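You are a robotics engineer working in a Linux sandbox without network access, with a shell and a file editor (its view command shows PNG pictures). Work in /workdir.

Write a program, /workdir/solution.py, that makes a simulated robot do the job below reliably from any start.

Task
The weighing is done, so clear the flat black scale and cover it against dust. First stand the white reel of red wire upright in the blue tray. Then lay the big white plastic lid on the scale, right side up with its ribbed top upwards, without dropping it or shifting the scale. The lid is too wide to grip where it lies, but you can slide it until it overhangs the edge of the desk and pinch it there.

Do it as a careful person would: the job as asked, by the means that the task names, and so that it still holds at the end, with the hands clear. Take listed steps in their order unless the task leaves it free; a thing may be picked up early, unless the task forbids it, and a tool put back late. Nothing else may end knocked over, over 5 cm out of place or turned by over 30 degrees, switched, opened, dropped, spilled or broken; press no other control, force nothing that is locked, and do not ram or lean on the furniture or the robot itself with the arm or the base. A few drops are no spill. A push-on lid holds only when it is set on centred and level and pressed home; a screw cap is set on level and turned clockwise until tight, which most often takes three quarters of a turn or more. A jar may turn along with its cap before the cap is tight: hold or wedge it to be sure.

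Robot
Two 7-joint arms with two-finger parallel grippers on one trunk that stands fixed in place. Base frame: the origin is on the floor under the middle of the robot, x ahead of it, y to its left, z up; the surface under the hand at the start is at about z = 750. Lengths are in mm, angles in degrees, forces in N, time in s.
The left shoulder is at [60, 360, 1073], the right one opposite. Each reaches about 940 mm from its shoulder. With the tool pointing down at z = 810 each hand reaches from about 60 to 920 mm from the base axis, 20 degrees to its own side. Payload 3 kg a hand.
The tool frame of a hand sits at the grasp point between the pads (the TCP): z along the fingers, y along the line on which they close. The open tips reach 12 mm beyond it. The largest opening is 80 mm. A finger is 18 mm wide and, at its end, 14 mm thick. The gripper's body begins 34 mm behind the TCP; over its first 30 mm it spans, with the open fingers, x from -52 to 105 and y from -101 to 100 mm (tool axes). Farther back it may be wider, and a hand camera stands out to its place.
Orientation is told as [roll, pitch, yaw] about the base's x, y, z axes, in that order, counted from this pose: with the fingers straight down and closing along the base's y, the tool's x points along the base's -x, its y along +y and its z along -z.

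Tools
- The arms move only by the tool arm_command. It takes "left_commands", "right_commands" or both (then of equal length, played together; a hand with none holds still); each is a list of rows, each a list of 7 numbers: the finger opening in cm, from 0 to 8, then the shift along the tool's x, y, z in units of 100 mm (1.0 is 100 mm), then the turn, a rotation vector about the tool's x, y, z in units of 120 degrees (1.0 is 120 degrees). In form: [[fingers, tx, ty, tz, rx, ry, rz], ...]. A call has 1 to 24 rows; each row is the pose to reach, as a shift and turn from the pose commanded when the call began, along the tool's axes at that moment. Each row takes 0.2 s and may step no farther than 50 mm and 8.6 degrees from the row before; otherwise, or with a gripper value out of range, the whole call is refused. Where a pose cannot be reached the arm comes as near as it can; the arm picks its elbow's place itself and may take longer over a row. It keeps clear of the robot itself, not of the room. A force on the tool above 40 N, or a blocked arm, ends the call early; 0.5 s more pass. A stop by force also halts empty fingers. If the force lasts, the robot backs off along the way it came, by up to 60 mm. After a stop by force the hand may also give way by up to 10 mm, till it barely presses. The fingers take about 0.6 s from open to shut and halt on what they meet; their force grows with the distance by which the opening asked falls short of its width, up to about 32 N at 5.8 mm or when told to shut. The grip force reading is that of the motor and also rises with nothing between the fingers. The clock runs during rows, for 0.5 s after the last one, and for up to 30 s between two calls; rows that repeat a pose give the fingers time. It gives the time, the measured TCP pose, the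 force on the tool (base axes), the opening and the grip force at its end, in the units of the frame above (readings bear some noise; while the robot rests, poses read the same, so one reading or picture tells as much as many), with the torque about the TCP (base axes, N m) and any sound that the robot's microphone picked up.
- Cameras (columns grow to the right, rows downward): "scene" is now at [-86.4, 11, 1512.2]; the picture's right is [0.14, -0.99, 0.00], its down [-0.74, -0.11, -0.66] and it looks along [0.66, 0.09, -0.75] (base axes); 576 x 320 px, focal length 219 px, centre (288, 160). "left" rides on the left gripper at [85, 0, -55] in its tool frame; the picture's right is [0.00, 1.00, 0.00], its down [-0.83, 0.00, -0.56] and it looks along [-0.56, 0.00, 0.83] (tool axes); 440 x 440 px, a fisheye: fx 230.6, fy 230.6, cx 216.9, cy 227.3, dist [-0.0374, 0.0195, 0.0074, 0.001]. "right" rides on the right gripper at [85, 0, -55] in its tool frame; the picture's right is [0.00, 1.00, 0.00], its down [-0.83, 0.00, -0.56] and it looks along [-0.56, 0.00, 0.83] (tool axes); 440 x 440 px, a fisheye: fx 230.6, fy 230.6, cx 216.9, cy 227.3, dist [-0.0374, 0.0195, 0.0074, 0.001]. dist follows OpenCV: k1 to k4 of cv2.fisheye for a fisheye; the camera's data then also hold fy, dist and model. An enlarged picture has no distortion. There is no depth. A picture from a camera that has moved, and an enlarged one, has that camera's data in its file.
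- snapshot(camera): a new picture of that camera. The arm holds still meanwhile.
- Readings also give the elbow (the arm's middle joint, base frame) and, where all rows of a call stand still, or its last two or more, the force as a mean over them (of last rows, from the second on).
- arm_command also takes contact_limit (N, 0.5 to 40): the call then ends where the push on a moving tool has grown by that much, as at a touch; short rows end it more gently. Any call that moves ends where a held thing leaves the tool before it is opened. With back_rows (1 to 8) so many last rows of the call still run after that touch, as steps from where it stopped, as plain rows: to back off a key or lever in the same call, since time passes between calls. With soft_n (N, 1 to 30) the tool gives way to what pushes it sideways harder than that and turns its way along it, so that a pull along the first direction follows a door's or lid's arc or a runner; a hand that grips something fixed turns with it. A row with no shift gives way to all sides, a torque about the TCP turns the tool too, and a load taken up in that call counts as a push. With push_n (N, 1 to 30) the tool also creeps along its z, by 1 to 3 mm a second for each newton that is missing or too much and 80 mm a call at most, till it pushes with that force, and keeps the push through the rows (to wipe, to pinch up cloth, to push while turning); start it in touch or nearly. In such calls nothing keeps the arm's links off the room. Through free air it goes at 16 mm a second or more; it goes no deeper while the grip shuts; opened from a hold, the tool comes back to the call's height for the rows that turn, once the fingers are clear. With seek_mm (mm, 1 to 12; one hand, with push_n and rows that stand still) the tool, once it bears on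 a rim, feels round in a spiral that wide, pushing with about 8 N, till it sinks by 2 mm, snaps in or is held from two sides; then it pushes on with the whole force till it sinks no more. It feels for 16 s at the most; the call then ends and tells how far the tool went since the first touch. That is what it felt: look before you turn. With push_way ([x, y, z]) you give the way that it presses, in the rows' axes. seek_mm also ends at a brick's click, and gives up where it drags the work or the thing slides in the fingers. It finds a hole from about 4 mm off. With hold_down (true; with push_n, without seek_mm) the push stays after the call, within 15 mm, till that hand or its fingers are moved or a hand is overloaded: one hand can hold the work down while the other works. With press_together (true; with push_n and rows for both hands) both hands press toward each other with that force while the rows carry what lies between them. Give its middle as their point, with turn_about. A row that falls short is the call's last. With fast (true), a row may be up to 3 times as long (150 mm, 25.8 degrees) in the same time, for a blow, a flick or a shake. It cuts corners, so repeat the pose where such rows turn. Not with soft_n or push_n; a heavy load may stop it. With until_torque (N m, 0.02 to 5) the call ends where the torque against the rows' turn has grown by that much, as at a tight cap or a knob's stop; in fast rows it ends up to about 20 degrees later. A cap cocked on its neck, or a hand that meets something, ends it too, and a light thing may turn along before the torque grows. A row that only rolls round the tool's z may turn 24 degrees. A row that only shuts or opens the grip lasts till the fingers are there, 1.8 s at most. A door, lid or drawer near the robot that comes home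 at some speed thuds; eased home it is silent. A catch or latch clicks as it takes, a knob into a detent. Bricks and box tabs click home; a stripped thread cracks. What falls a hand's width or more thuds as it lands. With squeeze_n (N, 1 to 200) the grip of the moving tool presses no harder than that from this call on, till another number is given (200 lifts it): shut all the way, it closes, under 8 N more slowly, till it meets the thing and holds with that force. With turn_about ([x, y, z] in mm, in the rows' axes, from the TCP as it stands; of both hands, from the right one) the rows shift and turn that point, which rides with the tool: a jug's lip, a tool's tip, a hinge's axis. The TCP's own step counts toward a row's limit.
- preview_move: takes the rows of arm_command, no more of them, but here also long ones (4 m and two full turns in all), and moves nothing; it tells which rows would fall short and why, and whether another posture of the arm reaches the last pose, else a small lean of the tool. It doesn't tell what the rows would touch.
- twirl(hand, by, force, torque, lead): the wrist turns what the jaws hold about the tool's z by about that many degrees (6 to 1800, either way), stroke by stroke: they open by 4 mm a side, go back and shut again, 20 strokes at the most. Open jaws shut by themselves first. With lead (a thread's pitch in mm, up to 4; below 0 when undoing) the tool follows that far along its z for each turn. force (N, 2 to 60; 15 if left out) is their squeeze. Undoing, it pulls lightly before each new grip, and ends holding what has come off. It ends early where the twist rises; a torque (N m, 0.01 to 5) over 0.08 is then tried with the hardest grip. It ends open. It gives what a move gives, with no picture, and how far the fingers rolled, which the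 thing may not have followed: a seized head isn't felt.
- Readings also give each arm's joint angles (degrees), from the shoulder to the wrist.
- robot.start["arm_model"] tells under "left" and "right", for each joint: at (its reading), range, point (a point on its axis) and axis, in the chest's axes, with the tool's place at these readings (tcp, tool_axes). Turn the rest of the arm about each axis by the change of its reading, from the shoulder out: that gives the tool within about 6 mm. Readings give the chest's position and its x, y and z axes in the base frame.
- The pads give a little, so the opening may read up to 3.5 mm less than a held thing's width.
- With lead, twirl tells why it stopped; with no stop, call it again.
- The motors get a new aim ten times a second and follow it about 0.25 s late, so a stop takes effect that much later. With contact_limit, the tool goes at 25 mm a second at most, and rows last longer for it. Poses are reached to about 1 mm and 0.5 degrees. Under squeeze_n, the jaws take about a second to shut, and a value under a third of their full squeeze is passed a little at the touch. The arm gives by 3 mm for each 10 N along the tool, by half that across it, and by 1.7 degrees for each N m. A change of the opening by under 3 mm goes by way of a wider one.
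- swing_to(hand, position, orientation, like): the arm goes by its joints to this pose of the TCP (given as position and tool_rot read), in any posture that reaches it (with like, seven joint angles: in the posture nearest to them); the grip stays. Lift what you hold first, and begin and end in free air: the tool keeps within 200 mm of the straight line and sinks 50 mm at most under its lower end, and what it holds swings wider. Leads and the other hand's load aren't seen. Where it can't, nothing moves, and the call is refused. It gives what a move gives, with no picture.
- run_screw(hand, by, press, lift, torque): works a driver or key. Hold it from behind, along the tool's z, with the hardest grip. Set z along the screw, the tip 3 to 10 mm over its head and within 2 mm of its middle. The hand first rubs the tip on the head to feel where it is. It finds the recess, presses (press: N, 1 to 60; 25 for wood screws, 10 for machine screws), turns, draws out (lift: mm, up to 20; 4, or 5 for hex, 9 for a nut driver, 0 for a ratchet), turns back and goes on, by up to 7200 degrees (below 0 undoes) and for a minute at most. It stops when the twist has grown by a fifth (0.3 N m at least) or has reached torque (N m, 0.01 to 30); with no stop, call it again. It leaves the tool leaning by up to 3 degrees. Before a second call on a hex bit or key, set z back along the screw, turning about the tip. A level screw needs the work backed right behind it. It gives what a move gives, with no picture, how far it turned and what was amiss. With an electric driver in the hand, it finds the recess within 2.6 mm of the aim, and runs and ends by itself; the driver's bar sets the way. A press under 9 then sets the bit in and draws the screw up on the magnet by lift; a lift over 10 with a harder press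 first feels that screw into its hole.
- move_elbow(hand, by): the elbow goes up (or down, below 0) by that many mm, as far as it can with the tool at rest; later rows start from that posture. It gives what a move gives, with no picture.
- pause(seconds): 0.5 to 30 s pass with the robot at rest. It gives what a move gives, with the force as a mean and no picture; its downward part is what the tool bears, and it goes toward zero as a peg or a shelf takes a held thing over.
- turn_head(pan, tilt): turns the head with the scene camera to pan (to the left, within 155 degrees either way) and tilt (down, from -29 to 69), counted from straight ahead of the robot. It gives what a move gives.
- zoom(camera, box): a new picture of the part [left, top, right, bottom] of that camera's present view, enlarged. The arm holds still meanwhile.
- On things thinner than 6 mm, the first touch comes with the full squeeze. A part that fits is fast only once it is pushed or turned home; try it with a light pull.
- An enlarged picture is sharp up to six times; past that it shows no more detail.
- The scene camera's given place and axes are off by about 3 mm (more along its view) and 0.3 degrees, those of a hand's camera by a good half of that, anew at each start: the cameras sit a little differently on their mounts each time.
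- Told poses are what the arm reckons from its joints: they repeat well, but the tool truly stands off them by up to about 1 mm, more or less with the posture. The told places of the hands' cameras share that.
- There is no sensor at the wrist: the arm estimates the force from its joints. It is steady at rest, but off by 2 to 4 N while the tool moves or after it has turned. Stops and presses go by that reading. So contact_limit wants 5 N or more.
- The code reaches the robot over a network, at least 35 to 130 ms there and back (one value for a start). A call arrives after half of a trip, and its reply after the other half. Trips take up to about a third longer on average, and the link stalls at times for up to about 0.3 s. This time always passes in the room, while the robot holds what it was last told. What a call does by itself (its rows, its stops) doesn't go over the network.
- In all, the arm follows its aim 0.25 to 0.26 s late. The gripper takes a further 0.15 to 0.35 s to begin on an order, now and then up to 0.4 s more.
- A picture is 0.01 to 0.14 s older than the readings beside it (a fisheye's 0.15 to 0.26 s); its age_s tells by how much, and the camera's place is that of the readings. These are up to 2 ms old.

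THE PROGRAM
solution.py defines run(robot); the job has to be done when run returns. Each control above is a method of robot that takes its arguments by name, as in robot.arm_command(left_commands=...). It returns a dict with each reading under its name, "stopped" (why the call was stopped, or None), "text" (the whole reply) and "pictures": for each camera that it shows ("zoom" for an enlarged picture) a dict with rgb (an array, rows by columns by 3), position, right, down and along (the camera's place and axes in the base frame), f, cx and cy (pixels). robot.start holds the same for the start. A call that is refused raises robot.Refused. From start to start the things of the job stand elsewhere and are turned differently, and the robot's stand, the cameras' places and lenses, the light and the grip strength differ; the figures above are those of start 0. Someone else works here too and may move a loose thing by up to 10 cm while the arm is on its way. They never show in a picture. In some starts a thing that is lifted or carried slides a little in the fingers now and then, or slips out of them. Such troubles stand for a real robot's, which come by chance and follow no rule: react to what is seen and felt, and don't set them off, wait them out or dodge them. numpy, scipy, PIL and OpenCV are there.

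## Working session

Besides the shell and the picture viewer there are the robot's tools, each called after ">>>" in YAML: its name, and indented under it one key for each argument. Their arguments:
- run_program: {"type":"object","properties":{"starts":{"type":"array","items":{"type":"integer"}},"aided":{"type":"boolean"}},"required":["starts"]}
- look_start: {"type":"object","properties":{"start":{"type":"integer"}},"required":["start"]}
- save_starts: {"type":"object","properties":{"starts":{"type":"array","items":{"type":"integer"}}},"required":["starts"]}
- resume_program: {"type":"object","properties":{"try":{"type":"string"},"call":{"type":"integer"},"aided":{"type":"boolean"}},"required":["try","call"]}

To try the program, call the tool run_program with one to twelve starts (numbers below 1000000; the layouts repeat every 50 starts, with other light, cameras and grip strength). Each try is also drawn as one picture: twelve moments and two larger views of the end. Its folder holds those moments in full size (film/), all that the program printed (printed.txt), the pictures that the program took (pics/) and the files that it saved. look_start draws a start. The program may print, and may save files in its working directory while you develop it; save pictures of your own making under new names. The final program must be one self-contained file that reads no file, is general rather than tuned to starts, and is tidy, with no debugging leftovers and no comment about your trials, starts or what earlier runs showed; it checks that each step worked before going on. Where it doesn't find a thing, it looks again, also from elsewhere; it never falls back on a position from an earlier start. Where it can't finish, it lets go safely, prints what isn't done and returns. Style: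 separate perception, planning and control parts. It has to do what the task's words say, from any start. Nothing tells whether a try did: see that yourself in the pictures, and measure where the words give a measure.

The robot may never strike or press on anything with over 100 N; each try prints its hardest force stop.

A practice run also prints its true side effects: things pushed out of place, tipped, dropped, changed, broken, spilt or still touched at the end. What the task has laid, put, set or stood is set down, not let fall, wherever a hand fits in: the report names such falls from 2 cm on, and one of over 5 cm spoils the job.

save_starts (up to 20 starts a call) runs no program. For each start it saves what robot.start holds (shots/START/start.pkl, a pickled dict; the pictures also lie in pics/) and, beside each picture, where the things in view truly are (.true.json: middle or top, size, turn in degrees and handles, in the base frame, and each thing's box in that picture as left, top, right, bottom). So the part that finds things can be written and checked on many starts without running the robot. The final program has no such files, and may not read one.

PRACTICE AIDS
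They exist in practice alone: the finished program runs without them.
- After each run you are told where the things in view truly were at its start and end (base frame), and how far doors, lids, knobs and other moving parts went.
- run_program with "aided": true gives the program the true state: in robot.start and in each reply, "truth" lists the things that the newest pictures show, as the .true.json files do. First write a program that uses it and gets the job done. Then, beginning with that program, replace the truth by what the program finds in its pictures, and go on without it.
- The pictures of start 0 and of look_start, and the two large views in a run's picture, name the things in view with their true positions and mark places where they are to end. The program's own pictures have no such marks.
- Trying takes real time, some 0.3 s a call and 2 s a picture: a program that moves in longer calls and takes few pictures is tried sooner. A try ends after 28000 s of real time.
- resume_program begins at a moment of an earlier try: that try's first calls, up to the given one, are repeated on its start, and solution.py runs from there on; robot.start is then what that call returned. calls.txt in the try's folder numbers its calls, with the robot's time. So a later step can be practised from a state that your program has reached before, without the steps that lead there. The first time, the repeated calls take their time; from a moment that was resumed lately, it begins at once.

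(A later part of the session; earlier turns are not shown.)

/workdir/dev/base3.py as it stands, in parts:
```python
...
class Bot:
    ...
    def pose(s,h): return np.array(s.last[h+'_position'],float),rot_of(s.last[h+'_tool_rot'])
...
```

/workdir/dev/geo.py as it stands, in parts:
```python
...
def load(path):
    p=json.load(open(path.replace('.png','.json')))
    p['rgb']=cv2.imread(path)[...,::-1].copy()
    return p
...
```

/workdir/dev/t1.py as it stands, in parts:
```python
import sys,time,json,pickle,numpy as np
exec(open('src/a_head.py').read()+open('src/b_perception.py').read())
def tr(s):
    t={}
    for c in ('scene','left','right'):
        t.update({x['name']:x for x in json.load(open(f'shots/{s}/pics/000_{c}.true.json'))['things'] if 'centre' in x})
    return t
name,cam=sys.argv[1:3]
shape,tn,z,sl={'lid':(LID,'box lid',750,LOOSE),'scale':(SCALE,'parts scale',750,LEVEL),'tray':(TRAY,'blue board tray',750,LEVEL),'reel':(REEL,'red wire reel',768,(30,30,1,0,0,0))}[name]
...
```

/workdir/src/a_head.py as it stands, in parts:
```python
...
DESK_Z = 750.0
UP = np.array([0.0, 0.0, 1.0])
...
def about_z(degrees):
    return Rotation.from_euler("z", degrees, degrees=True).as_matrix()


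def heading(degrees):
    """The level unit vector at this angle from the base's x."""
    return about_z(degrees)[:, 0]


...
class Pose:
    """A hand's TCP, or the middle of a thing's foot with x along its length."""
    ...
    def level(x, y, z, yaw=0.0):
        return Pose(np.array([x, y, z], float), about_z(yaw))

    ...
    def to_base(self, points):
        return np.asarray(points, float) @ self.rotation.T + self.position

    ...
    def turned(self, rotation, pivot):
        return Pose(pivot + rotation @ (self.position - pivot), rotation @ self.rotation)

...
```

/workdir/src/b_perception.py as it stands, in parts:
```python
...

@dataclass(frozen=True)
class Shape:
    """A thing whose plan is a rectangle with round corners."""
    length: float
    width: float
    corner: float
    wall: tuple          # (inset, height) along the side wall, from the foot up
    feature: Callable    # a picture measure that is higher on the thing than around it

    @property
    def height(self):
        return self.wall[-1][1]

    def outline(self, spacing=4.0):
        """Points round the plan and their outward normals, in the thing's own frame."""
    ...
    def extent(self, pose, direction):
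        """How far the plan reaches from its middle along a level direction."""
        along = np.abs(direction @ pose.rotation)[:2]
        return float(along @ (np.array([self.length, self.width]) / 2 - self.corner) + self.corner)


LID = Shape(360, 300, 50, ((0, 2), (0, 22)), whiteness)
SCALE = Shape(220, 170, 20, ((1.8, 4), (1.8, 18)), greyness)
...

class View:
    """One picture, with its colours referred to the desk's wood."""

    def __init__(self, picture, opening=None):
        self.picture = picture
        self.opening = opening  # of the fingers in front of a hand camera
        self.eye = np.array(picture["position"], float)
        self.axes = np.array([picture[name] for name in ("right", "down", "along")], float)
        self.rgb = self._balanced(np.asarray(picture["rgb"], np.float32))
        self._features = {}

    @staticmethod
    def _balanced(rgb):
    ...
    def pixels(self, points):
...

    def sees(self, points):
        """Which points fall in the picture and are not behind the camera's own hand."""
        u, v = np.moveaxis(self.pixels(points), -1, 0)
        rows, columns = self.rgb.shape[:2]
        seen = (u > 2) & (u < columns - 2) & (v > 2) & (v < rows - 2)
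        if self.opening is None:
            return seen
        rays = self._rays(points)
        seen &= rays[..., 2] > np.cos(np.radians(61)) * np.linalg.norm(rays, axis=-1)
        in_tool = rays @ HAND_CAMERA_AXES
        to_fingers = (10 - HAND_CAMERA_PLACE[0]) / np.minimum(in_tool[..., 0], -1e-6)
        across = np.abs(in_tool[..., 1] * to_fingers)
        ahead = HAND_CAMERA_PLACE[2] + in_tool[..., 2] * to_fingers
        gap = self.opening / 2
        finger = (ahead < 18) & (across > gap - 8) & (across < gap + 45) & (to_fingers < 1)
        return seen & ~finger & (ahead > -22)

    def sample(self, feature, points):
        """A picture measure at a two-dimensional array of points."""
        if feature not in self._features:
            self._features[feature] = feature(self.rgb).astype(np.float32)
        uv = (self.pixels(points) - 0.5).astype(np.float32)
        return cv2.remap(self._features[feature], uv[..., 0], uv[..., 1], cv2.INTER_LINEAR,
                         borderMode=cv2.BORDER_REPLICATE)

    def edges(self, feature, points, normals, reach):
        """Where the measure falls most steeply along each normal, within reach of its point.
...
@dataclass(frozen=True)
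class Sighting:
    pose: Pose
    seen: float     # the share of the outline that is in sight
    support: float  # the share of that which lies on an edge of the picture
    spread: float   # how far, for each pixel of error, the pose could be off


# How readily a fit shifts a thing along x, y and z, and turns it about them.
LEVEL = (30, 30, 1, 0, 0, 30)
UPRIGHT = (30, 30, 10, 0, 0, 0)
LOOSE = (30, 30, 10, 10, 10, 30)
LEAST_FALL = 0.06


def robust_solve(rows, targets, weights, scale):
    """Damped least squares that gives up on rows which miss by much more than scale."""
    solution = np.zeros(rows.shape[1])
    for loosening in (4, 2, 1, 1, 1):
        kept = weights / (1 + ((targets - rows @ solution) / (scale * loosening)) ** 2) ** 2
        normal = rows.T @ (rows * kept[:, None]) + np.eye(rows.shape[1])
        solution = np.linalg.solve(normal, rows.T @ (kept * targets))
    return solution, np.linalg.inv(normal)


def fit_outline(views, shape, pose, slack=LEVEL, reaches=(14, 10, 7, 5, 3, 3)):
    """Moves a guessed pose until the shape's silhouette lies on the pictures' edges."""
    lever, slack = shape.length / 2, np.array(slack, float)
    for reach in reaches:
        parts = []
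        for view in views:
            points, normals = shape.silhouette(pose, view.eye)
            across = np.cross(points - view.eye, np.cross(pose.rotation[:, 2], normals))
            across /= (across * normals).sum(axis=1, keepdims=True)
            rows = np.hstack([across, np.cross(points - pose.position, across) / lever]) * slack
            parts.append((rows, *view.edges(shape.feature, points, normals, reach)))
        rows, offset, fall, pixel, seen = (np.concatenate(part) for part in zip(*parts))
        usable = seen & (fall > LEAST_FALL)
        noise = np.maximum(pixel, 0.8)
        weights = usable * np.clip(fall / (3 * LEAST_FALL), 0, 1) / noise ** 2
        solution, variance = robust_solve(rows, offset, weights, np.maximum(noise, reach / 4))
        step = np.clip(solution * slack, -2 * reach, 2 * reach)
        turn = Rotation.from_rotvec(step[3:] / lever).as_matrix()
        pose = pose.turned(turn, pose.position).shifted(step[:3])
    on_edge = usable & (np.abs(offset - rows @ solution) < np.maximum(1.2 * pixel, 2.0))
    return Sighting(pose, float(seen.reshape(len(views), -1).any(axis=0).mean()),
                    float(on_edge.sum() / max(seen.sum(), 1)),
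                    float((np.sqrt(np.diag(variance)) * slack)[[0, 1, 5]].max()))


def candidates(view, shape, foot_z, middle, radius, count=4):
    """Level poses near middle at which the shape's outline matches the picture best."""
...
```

```bash
cd /workdir; sed -i "s/^    return t$/    t.setdefault('blue board tray',dict(centre=list(np.add(t['parts scale']['centre'],[280,-270,2])),yaw=90)); return t/" dev/t1.py; python dev/t1.py tray right;  python dev/t1.py tray scene
```

```text
0 0 [ 0.  -0.1  0.2] 0.2 tilt 0.0 seen 0.50 sup 0.99 spr 0.87 [0.37 0.37]
1 0 [ 6.6  0.2 -8. ] -0.0 tilt 0.0 seen 0.87 sup 1.00 spr 0.63 []
2 1 [-3.1 -2.   1.3] 0.4 tilt 0.0 seen 0.70 sup 1.00 spr 0.99 [0.64 0.51]
3 1 [-0.5 -1.9  1.4] 0.7 tilt 0.0 seen 0.73 sup 1.00 spr 1.10 [0.65 0.54]
4 0 [ 0.9 -0.   0.1] -0.1 tilt 0.0 seen 0.94 sup 1.00 spr 0.58 []
5 0 [ 1.5  0.6 -1.9] -0.1 tilt 0.0 seen 0.87 sup 1.00 spr 0.66 [0.77]
6 0 [-1.6  2.9  0.7] 0.0 tilt 0.0 seen 0.92 sup 1.00 spr 0.62 []
7 1 [-1.7  0.9 -1.4] 0.3 tilt 0.0 seen 0.56 sup 1.00 spr 1.68 [0.72 0.72 0.44]
8 2 [-1.4 -0.6  2.3] -0.6 tilt 0.0 seen 0.92 sup 1.00 spr 0.94 [0.49]
9 0 [ 5.2 -1.1  1.7] 0.3 tilt 0.0 seen 0.63 sup 1.00 spr 0.91 [0.68]
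10 0 [-1.8  2.6 -0.5] 0.2 tilt 0.0 seen 0.75 sup 1.00 spr 0.87 [0.63]
11 0 [ 3.4  2.9 -2.7] -0.4 tilt 0.0 seen 1.00 sup 0.94 spr 0.70 []
12 0 [-2.3  0.5  1.8] -0.1 tilt 0.0 seen 1.00 sup 0.99 spr 1.15 [0.44 0.44]
13 1 [ 9.2  1.8 -0.2] 0.4 tilt 0.0 seen 0.58 sup 1.00 spr 1.61 [0.68 0.52 0.68]
14 0 [-0.   2.9  0.5] 0.2 tilt 0.0 seen 0.73 sup 0.99 spr 0.93 [0.48 0.6 ]
15 0 [ 1.5 -0.6 -0.5] -0.2 tilt 0.0 seen 0.87 sup 1.00 spr 0.76 []
16 0 [ 0.2  3.4 -0.6] 0.8 tilt 0.0 seen 0.68 sup 1.00 spr 0.77 [0.62]
17 0 [ 1.   3.5 -1.8] 0.3 tilt 0.0 seen 0.74 sup 1.00 spr 0.76 [0.62]
18 1 [-0.   3.4 -1. ] -0.4 tilt 0.0 seen 0.66 sup 1.00 spr 1.25 [0.57 0.5 ]
19 2 [10.3  0.7 -3.4] -0.6 tilt 0.0 seen 1.00 sup 0.87 spr 0.75 []
20 0 [ 1.9 -2.2 -1. ] -0.1 tilt 0.0 seen 0.85 sup 0.99 spr 1.01 [0.49]
21 0 [-2.9 -0.   0.8] 0.2 tilt 0.0 seen 0.81 sup 1.00 spr 0.86 [0.53]
22 1 [ 0.9 -1.5  1.1] -0.5 tilt 0.0 seen 0.79 sup 1.00 spr 1.00 [0.55]
23 0 [-3.4 -0.1  1.9] 0.2 tilt 0.0 seen 0.86 sup 0.98 spr 0.94 [0.47]
24 0 [-3.1  0.9  0.8] 0.6 tilt 0.0 seen 0.77 sup 1.00 spr 0.86 [0.6  0.51]
25 0 [ 0.8 -1.3  0.9] -0.1 tilt 0.0 seen 0.82 sup 1.00 spr 0.78 [0.54]
26 0 [-5.5 -4.6  3.4] -0.1 tilt 0.0 seen 1.00 sup 0.99 spr 1.22 [0.43 0.5 ]
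27 0 [ 0.4 -1.   2.7] -0.4 tilt 0.0 seen 1.00 sup 1.00 spr 0.61 []
28 1 [-2.3  1.3  0.1] 0.5 tilt 0.0 seen 0.61 sup 1.00 spr 1.55 [0.63 0.63 0.63]
29 1 [-1.2  0.6  1.1] -0.5 tilt 0.0 seen 0.56 sup 1.00 spr 1.39 [0.59 0.44]
30 [ 0.43240244  0.40007173 -0.0069978 ] [3.51309477 1.92590063 2.14929155]
0 0 [ 1.7  1.7 -0.4] 0.5 tilt 0.0 seen 1.00 sup 0.99 spr 1.61 []
1 0 [8.1 1.4 1. ] 0.4 tilt 0.0 seen 1.00 sup 1.00 spr 1.42 []
2 0 [ 8.  -0.9  0.7] 0.0 tilt 0.0 seen 1.00 sup 0.99 spr 1.51 []
3 0 [ 7.9  5.2 -0.2] -1.2 tilt 0.0 seen 1.00 sup 0.98 spr 1.83 []
4 2 [3.2 3.4 0.1] 1.2 tilt 0.0 seen 1.00 sup 0.97 spr 1.60 []
5 0 [ 5.1 -0.9  0.3] 0.4 tilt 0.0 seen 1.00 sup 0.98 spr 1.48 []
6 0 [ 0.9 -3.4 -0.2] -0.5 tilt 0.0 seen 1.00 sup 0.98 spr 1.55 []
7 0 [6.1 3.2 0.2] -0.3 tilt 0.0 seen 1.00 sup 0.96 spr 1.66 []
8 0 [-8.7 -2.8 -0.6] 2.0 tilt 0.0 seen 1.00 sup 0.98 spr 1.62 []
9 0 [-0.1 -1.  -0.2] 0.1 tilt 0.0 seen 1.00 sup 0.97 spr 1.92 []
10 0 [ 2.8  0.5 -0.1] 0.1 tilt 0.0 seen 1.00 sup 0.99 spr 1.63 []
11 1 [12.1  5.3  0.3] 0.1 tilt 0.0 seen 1.00 sup 0.94 spr 1.86 []
12 2 [-264.1  323.     0.4] -89.9 tilt 0.0 seen 1.00 sup 0.52 spr 1.60 [0.39 0.39 0.39]
13 0 [-2.6  1.9 -0.4] 2.4 tilt 0.0 seen 1.00 sup 0.96 spr 1.83 []
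14 3 [ 2.7 -2.  -0.1] 0.4 tilt 0.0 seen 1.00 sup 0.96 spr 1.61 []
15 0 [7.3 7.3 0.6] 0.0 tilt 0.0 seen 1.00 sup 0.96 spr 1.61 []
16 0 [2.9 3.4 0.3] 0.9 tilt 0.0 seen 1.00 sup 1.00 spr 1.50 []
17 0 [ 1.3 -1.2 -0.1] 0.1 tilt 0.0 seen 1.00 sup 0.99 spr 1.57 []
18 0 [16.1 -5.   0.5] 0.7 tilt 0.0 seen 1.00 sup 0.99 spr 1.55 []
19 0 [-4.1  0.   0.1] -0.6 tilt 0.0 seen 1.00 sup 0.94 spr 1.41 []
20 0 [16.3 -0.2  0.8] 0.2 tilt 0.0 seen 1.00 sup 0.99 spr 1.47 []
21 0 [-10.6  -5.4  -0.5] 0.1 tilt 0.0 seen 1.00 sup 0.94 spr 1.65 []
22 1 [-5.9  0.6 -0.1] 1.2 tilt 0.0 seen 1.00 sup 0.95 spr 1.54 []
23 0 [-0.3 -0.8  1.4] -0.4 tilt 0.0 seen 1.00 sup 0.95 spr 1.38 []
24 2 [ 8.6 -7.3  0.1] 0.6 tilt 0.0 seen 1.00 sup 1.00 spr 1.71 []
25 1 [ 4.1  4.3 -0.2] 0.1 tilt 0.0 seen 1.00 sup 0.99 spr 1.80 []
26 0 [-3.5 -0.8 -0.6] -1.3 tilt 0.0 seen 1.00 sup 0.57 spr 1.94 [0.41 0.49]
27 0 [13.2  1.6  0.3] 0.2 tilt 0.0 seen 1.00 sup 0.96 spr 1.74 []
28 3 [11.5 -6.6  0.4] -0.8 tilt 0.0 seen 1.00 sup 1.00 spr 1.63 []
29 0 [ 1.4 -7.7 -0.7] -1.0 tilt 0.0 seen 1.00 sup 0.74 spr 1.90 []
29 [ 3.63390382 -0.21205115  0.08811216] [6.67268659 3.7603516  0.48337663]
```

```bash
cd /workdir; python - <<'EOF'
s=open('src/b_perception.py').read()
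s=s.replace('''@dataclass(frozen=True)
class Shape:
    """A thing whose plan is a rectangle with round corners."""
    length: float
    width: float
    corner: float
    wall: tuple          # (inset, height) along the side wall, from the foot up
    feature: Callable    # a picture measure that is higher on the thing than around it

    @property
    def height(self):
        return self.wall[-1][1]
''','''# How readily a fit shifts a thing along x, y and z, and turns it about them.
LEVEL = (30, 30, 1, 0, 0, 30)
UPRIGHT = (30, 30, 10, 0, 0, 0)
LOOSE = (30, 30, 10, 10, 10, 30)
LEAST_FALL = 0.06  # the least step of a picture measure that counts as an edge


@dataclass(frozen=True)
class Shape:
    """A thing whose plan is a rectangle with round corners."""
    name: str
    length: float
    width: float
    corner: float
    wall: tuple           # (inset, height) of the lower and the upper edge, as they show
    feature: Callable     # a picture measure that is higher on the thing than around it
    slack: tuple
    least_support: float  # the share of its outline that must show as an edge

    @property
    def height(self):
        return self.wall[-1][1]

    def rim(self, pose, height=0.0):
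        """Points round the thing at this height above its foot."""
        return pose.to_base(self.outline()[0] + height * UP)
''')
a=s.index('# How readily a fit shifts',s.index('class Sighting')); b=s.index('def robust_solve')
s=s[:a]+s[b:]
a=s.index('LID = Shape'); b=s.index('class View')
s=s[:a]+'''LID = Shape("lid", 360, 300, 50, ((0, 2), (0, 22)), whiteness, LOOSE, 0.8)
SCALE = Shape("scale", 220, 170, 20, ((1.8, 4), (1.8, 18)), greyness, LEVEL, 0.7)
TRAY = Shape("tray", 150, 110, 2, ((0, 0), (0, 22)), blueness, LEVEL, 0.8)
REEL = Shape("reel", 66, 66, 33, ((-0.3, 46),), whiteness, UPRIGHT, 0.7)


'''+s[b:]
s=s.replace('''        self._features = {}

''','''        self._hidden = np.zeros(self.rgb.shape[:2], np.uint8)
        self._features = {}

''')
s=s.replace('''    def sees(self, points):
        """Which points fall in the picture and are not behind the camera's own hand."""
        u, v = np.moveaxis(self.pixels(points), -1, 0)
        rows, columns = self.rgb.shape[:2]
        seen = (u > 2) & (u < columns - 2) & (v > 2) & (v < rows - 2)
''','''    def without(self, shape, pose):
        """Leaves out the part of the picture that a known thing takes up."""
        rims = np.vstack([shape.rim(pose), shape.rim(pose, shape.height)])
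        hull = cv2.convexHull(self.pixels(rims).astype(np.int32))
        cv2.fillConvexPoly(self._hidden, hull, 1)
        cv2.polylines(self._hidden, [hull], True, 1, thickness=8)
        return self

    def sees(self, points):
        """Which points fall in the picture and are not behind the camera's own hand."""
        u, v = np.moveaxis(self.pixels(points).astype(int), -1, 0)
        rows, columns = self.rgb.shape[:2]
        seen = (u > 2) & (u < columns - 2) & (v > 2) & (v < rows - 2)
        seen &= self._hidden[v * seen, u * seen] == 0
''')
s=s.replace('''def fit_outline(views, shape, pose, slack=LEVEL, reaches=(14, 10, 7, 5, 3, 3)):
    """Moves a guessed pose until the shape's silhouette lies on the pictures' edges."""
    lever, slack = shape.length / 2, np.array(slack, float)
    for reach in reaches:''','''def fit_outline(views, shape, pose, slack=None):
    """Moves a guessed pose until the shape's silhouette lies on the pictures' edges."""
    lever, slack = shape.length / 2, np.array(slack or shape.slack, float)
    for reach in (14, 14, 10, 7, 5, 3, 3):''')
s+='''def has_hub(view, reel):
    """Whether a white disc has the reel's dark hole in its middle."""
    circle = np.array([heading(angle) for angle in range(0, 360, 30)])
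    rings = reel.to_base(np.array([2.5 * circle, 12 * circle]) + REEL.height * UP)
    hole, flange = np.median(view.sample(whiteness, rings), axis=1)
    return flange - hole > 0.12


def convincing(view, shape, sighting, least_seen):
    return (sighting.support >= shape.least_support and sighting.seen >= least_seen
            and sighting.spread < 3 and sighting.pose.tilt < 20
            and (shape is not REEL or has_hub(view, sighting.pose)))


def locate(view, shape, guess, radius, least_seen=0.6):
    """The pose of a thing within radius of a guessed pose, or None."""
    fit = fit_outline([view], shape, guess)
    if convincing(view, shape, fit, least_seen) and fit.support > 0.9:
        return fit.pose
    poses = candidates(view, shape, guess.position[2], guess.position, radius)
    fits = [fit] + [fit_outline([view], shape, pose) for pose in poses]
    fits = [fit for fit in fits if convincing(view, shape, fit, least_seen)
            and abs(fit.pose.position[2] - guess.position[2]) < 30]
    return max(fits, key=lambda fit: fit.support ** 2 * fit.seen).pose if fits else None


def facing_display(view, scale):
    """The scale's pose with x towards the end that has the display and the tare button."""
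    patch = np.array([[[x, y, SCALE.height] for y in range(-26, 27, 4)] for x in range(77, 97, 3)])
    other = scale.turned(about_z(180), scale.position)
    return max(scale, other, key=lambda pose: view.sample(whiteness, pose.to_base(patch)).mean())


def locate_desk_edge(view, scale):
    """A pose on the desk's front edge before the scale, x pointing into the desk, or None."""
    ahead = np.arange(-420.0, -SCALE.extent(scale, heading(0)) - 10, 3.0)
    aside = np.arange(-380.0, 260.0, 4.0)
    x, y = np.meshgrid(scale.position[0] + ahead, scale.position[1] + aside, indexing="ij")
    plane = np.stack([x, y, np.full_like(x, DESK_Z)], axis=-1)
    brown, seen = view.sample(brownness, plane), view.sees(plane)
    rise = np.clip(brown[4:] - brown[:-4], -0.25, 0.25) * (seen[4:] & seen[:-4])
    edge = Pose.level(x[rise.sum(axis=1).argmax() + 2, 0], scale.position[1], DESK_Z)
    for reach in (25, 14, 7, 4):
        points = edge.to_base(aside[:, None] * heading(90))
        normals = np.tile(-edge.rotation[:, 0], (len(points), 1))
        offset, fall, pixel, seen = view.edges(brownness, points, normals, reach)
        rows = np.stack([-np.ones_like(aside), np.radians(aside)], axis=1)
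        usable = seen & (fall > LEAST_FALL)
        (shift, turn), _ = robust_solve(rows, offset, 10.0 * usable, max(reach / 4, 1.5))
        edge = Pose.level(*edge.to_base([shift, 0, 0]), edge.yaw + turn)
    on_edge = usable & (np.abs(offset - rows @ [shift, turn]) < np.maximum(pixel, 2.0))
    return edge if on_edge.sum() > max(40, 0.6 * seen.sum()) else None


'''
open('src/b_perception.py','w').write(s)
EOF
cat > dev/t6.py <<'EOF'
import sys,time,json,pickle,numpy as np
exec(open('src/a_head.py').read()+open('src/b_perception.py').read())
exec(open('dev/t1.py').read().split('name,cam')[0].split('read())\n')[1])
for s in range(30):
    st=pickle.load(open(f'shots/{s}/start.pkl','rb')); t=tr(s); c=t['parts scale']['centre']
    v=View(st['pictures']['left'],80); vr=View(st['pictures']['right'],80)
    t0=time.time()
    sc=locate(v,SCALE,Pose.level(600,100,750),450); lid=locate(vr,LID,Pose.level(600,0,750),450)
    if sc is None: print(s,'no scale'); continue
    sc=facing_display(v,sc)
    if lid: v.without(LID,lid)
    e=locate_desk_edge(v,sc)
    print(s,(sc.position-c).round(1)[:2],round(sc.yaw,1),lid is not None,'edge',e and (round(e.position[0]-c[0]+160,1),round(e.yaw,2)),'cam-edge',round(v.eye[0]-c[0]+160),'%.1f'%(time.time()-t0))
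EOF
python dev/t6.py
```

```text
0 [-0.2 -2.9] 89.8 True edge (np.float64(-1.1), 0.1) cam-edge 14 2.1
1 [-3.  2.] 89.9 True edge (np.float64(-1.2), 0.05) cam-edge 94 2.0
2 [ 2.6 -1. ] 90.0 True edge (np.float64(0.9), 0.11) cam-edge 27 2.0
3 [-0.4 -0.9] 90.0 True edge (np.float64(-0.1), 0.29) cam-edge 61 2.1
4 [-2.6  1.8] 90.5 True edge (np.float64(-1.6), -0.11) cam-edge 141 2.1
5 [ 6.5 -0.7] 89.9 True edge (np.float64(-0.4), 0.39) cam-edge -50 2.1
6 [-0.9 -1.9] 89.5 True edge (np.float64(-0.9), 0.21) cam-edge 62 2.2
7 [4.5 0.5] 90.3 True edge (np.float64(3.4), 0.29) cam-edge -3 2.2
8 [-0.4 -0.6] 90.1 True edge (np.float64(0.8), 0.25) cam-edge 82 2.2
9 [4.9 3.4] 90.1 True edge (np.float64(3.4), 0.04) cam-edge -8 2.2
10 [-1.4 -0.1] 89.8 True edge (np.float64(-2.5), 0.11) cam-edge 2 2.3
11 [-0.9  0. ] 90.2 True edge (np.float64(0.3), 0.2) cam-edge 116 2.2
12 [-0.9  1. ] 89.9 True edge (np.float64(-0.0), -0.8) cam-edge 123 2.5
13 [-1.6 -0.2] 90.0 True edge (np.float64(-2.3), 0.11) cam-edge 49 2.4
14 [2.8 0. ] -89.9 True edge (np.float64(1.5), 0.24) cam-edge 17 2.4
15 [1.9 0.8] 90.2 True edge (np.float64(-2.4), 0.27) cam-edge -7 2.8
16 [ 0.5 -1.6] 90.2 True edge (np.float64(1.0), 0.24) cam-edge 77 2.5
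17 [-0.9  1.1] 89.9 True edge (np.float64(1.2), 0.17) cam-edge 112 2.1
18 [ 3.1 -1. ] 90.1 True edge None cam-edge 196 2.2
19 [-0.4 -1.2] -90.0 True edge (np.float64(-1.2), 0.0) cam-edge 29 2.0
20 [0.  2.3] 90.0 True edge (np.float64(-1.7), 0.43) cam-edge 14 2.0
21 [ 0.7 -0.8] 90.0 True edge (np.float64(0.1), 0.07) cam-edge 22 2.1
22 [ 0.3 -0.2] 89.6 True edge (np.float64(1.3), 0.18) cam-edge 68 2.0
23 [ 0.2 -1.4] 89.9 True edge (np.float64(0.9), 0.08) cam-edge 88 2.0
24 [-0.7  1.1] 89.7 True edge (np.float64(0.5), 0.05) cam-edge 106 2.1
25 [ 3.9 -3.6] 89.6 True edge (np.float64(1.5), 0.08) cam-edge 5 2.6
26 [6.4 0.8] 90.1 True edge (np.float64(-1.4), -0.0) cam-edge -49 2.5
27 [-0.6 -0.2] 90.0 True edge (np.float64(0.7), 0.17) cam-edge 62 2.7
28 [ 0.5 -1.6] 90.0 True edge (np.float64(-2.6), 0.0) cam-edge -16 2.5
29 [ 0.6 -1.2] 89.9 True edge (np.float64(-2.9), 0.12) cam-edge -17 2.2
```

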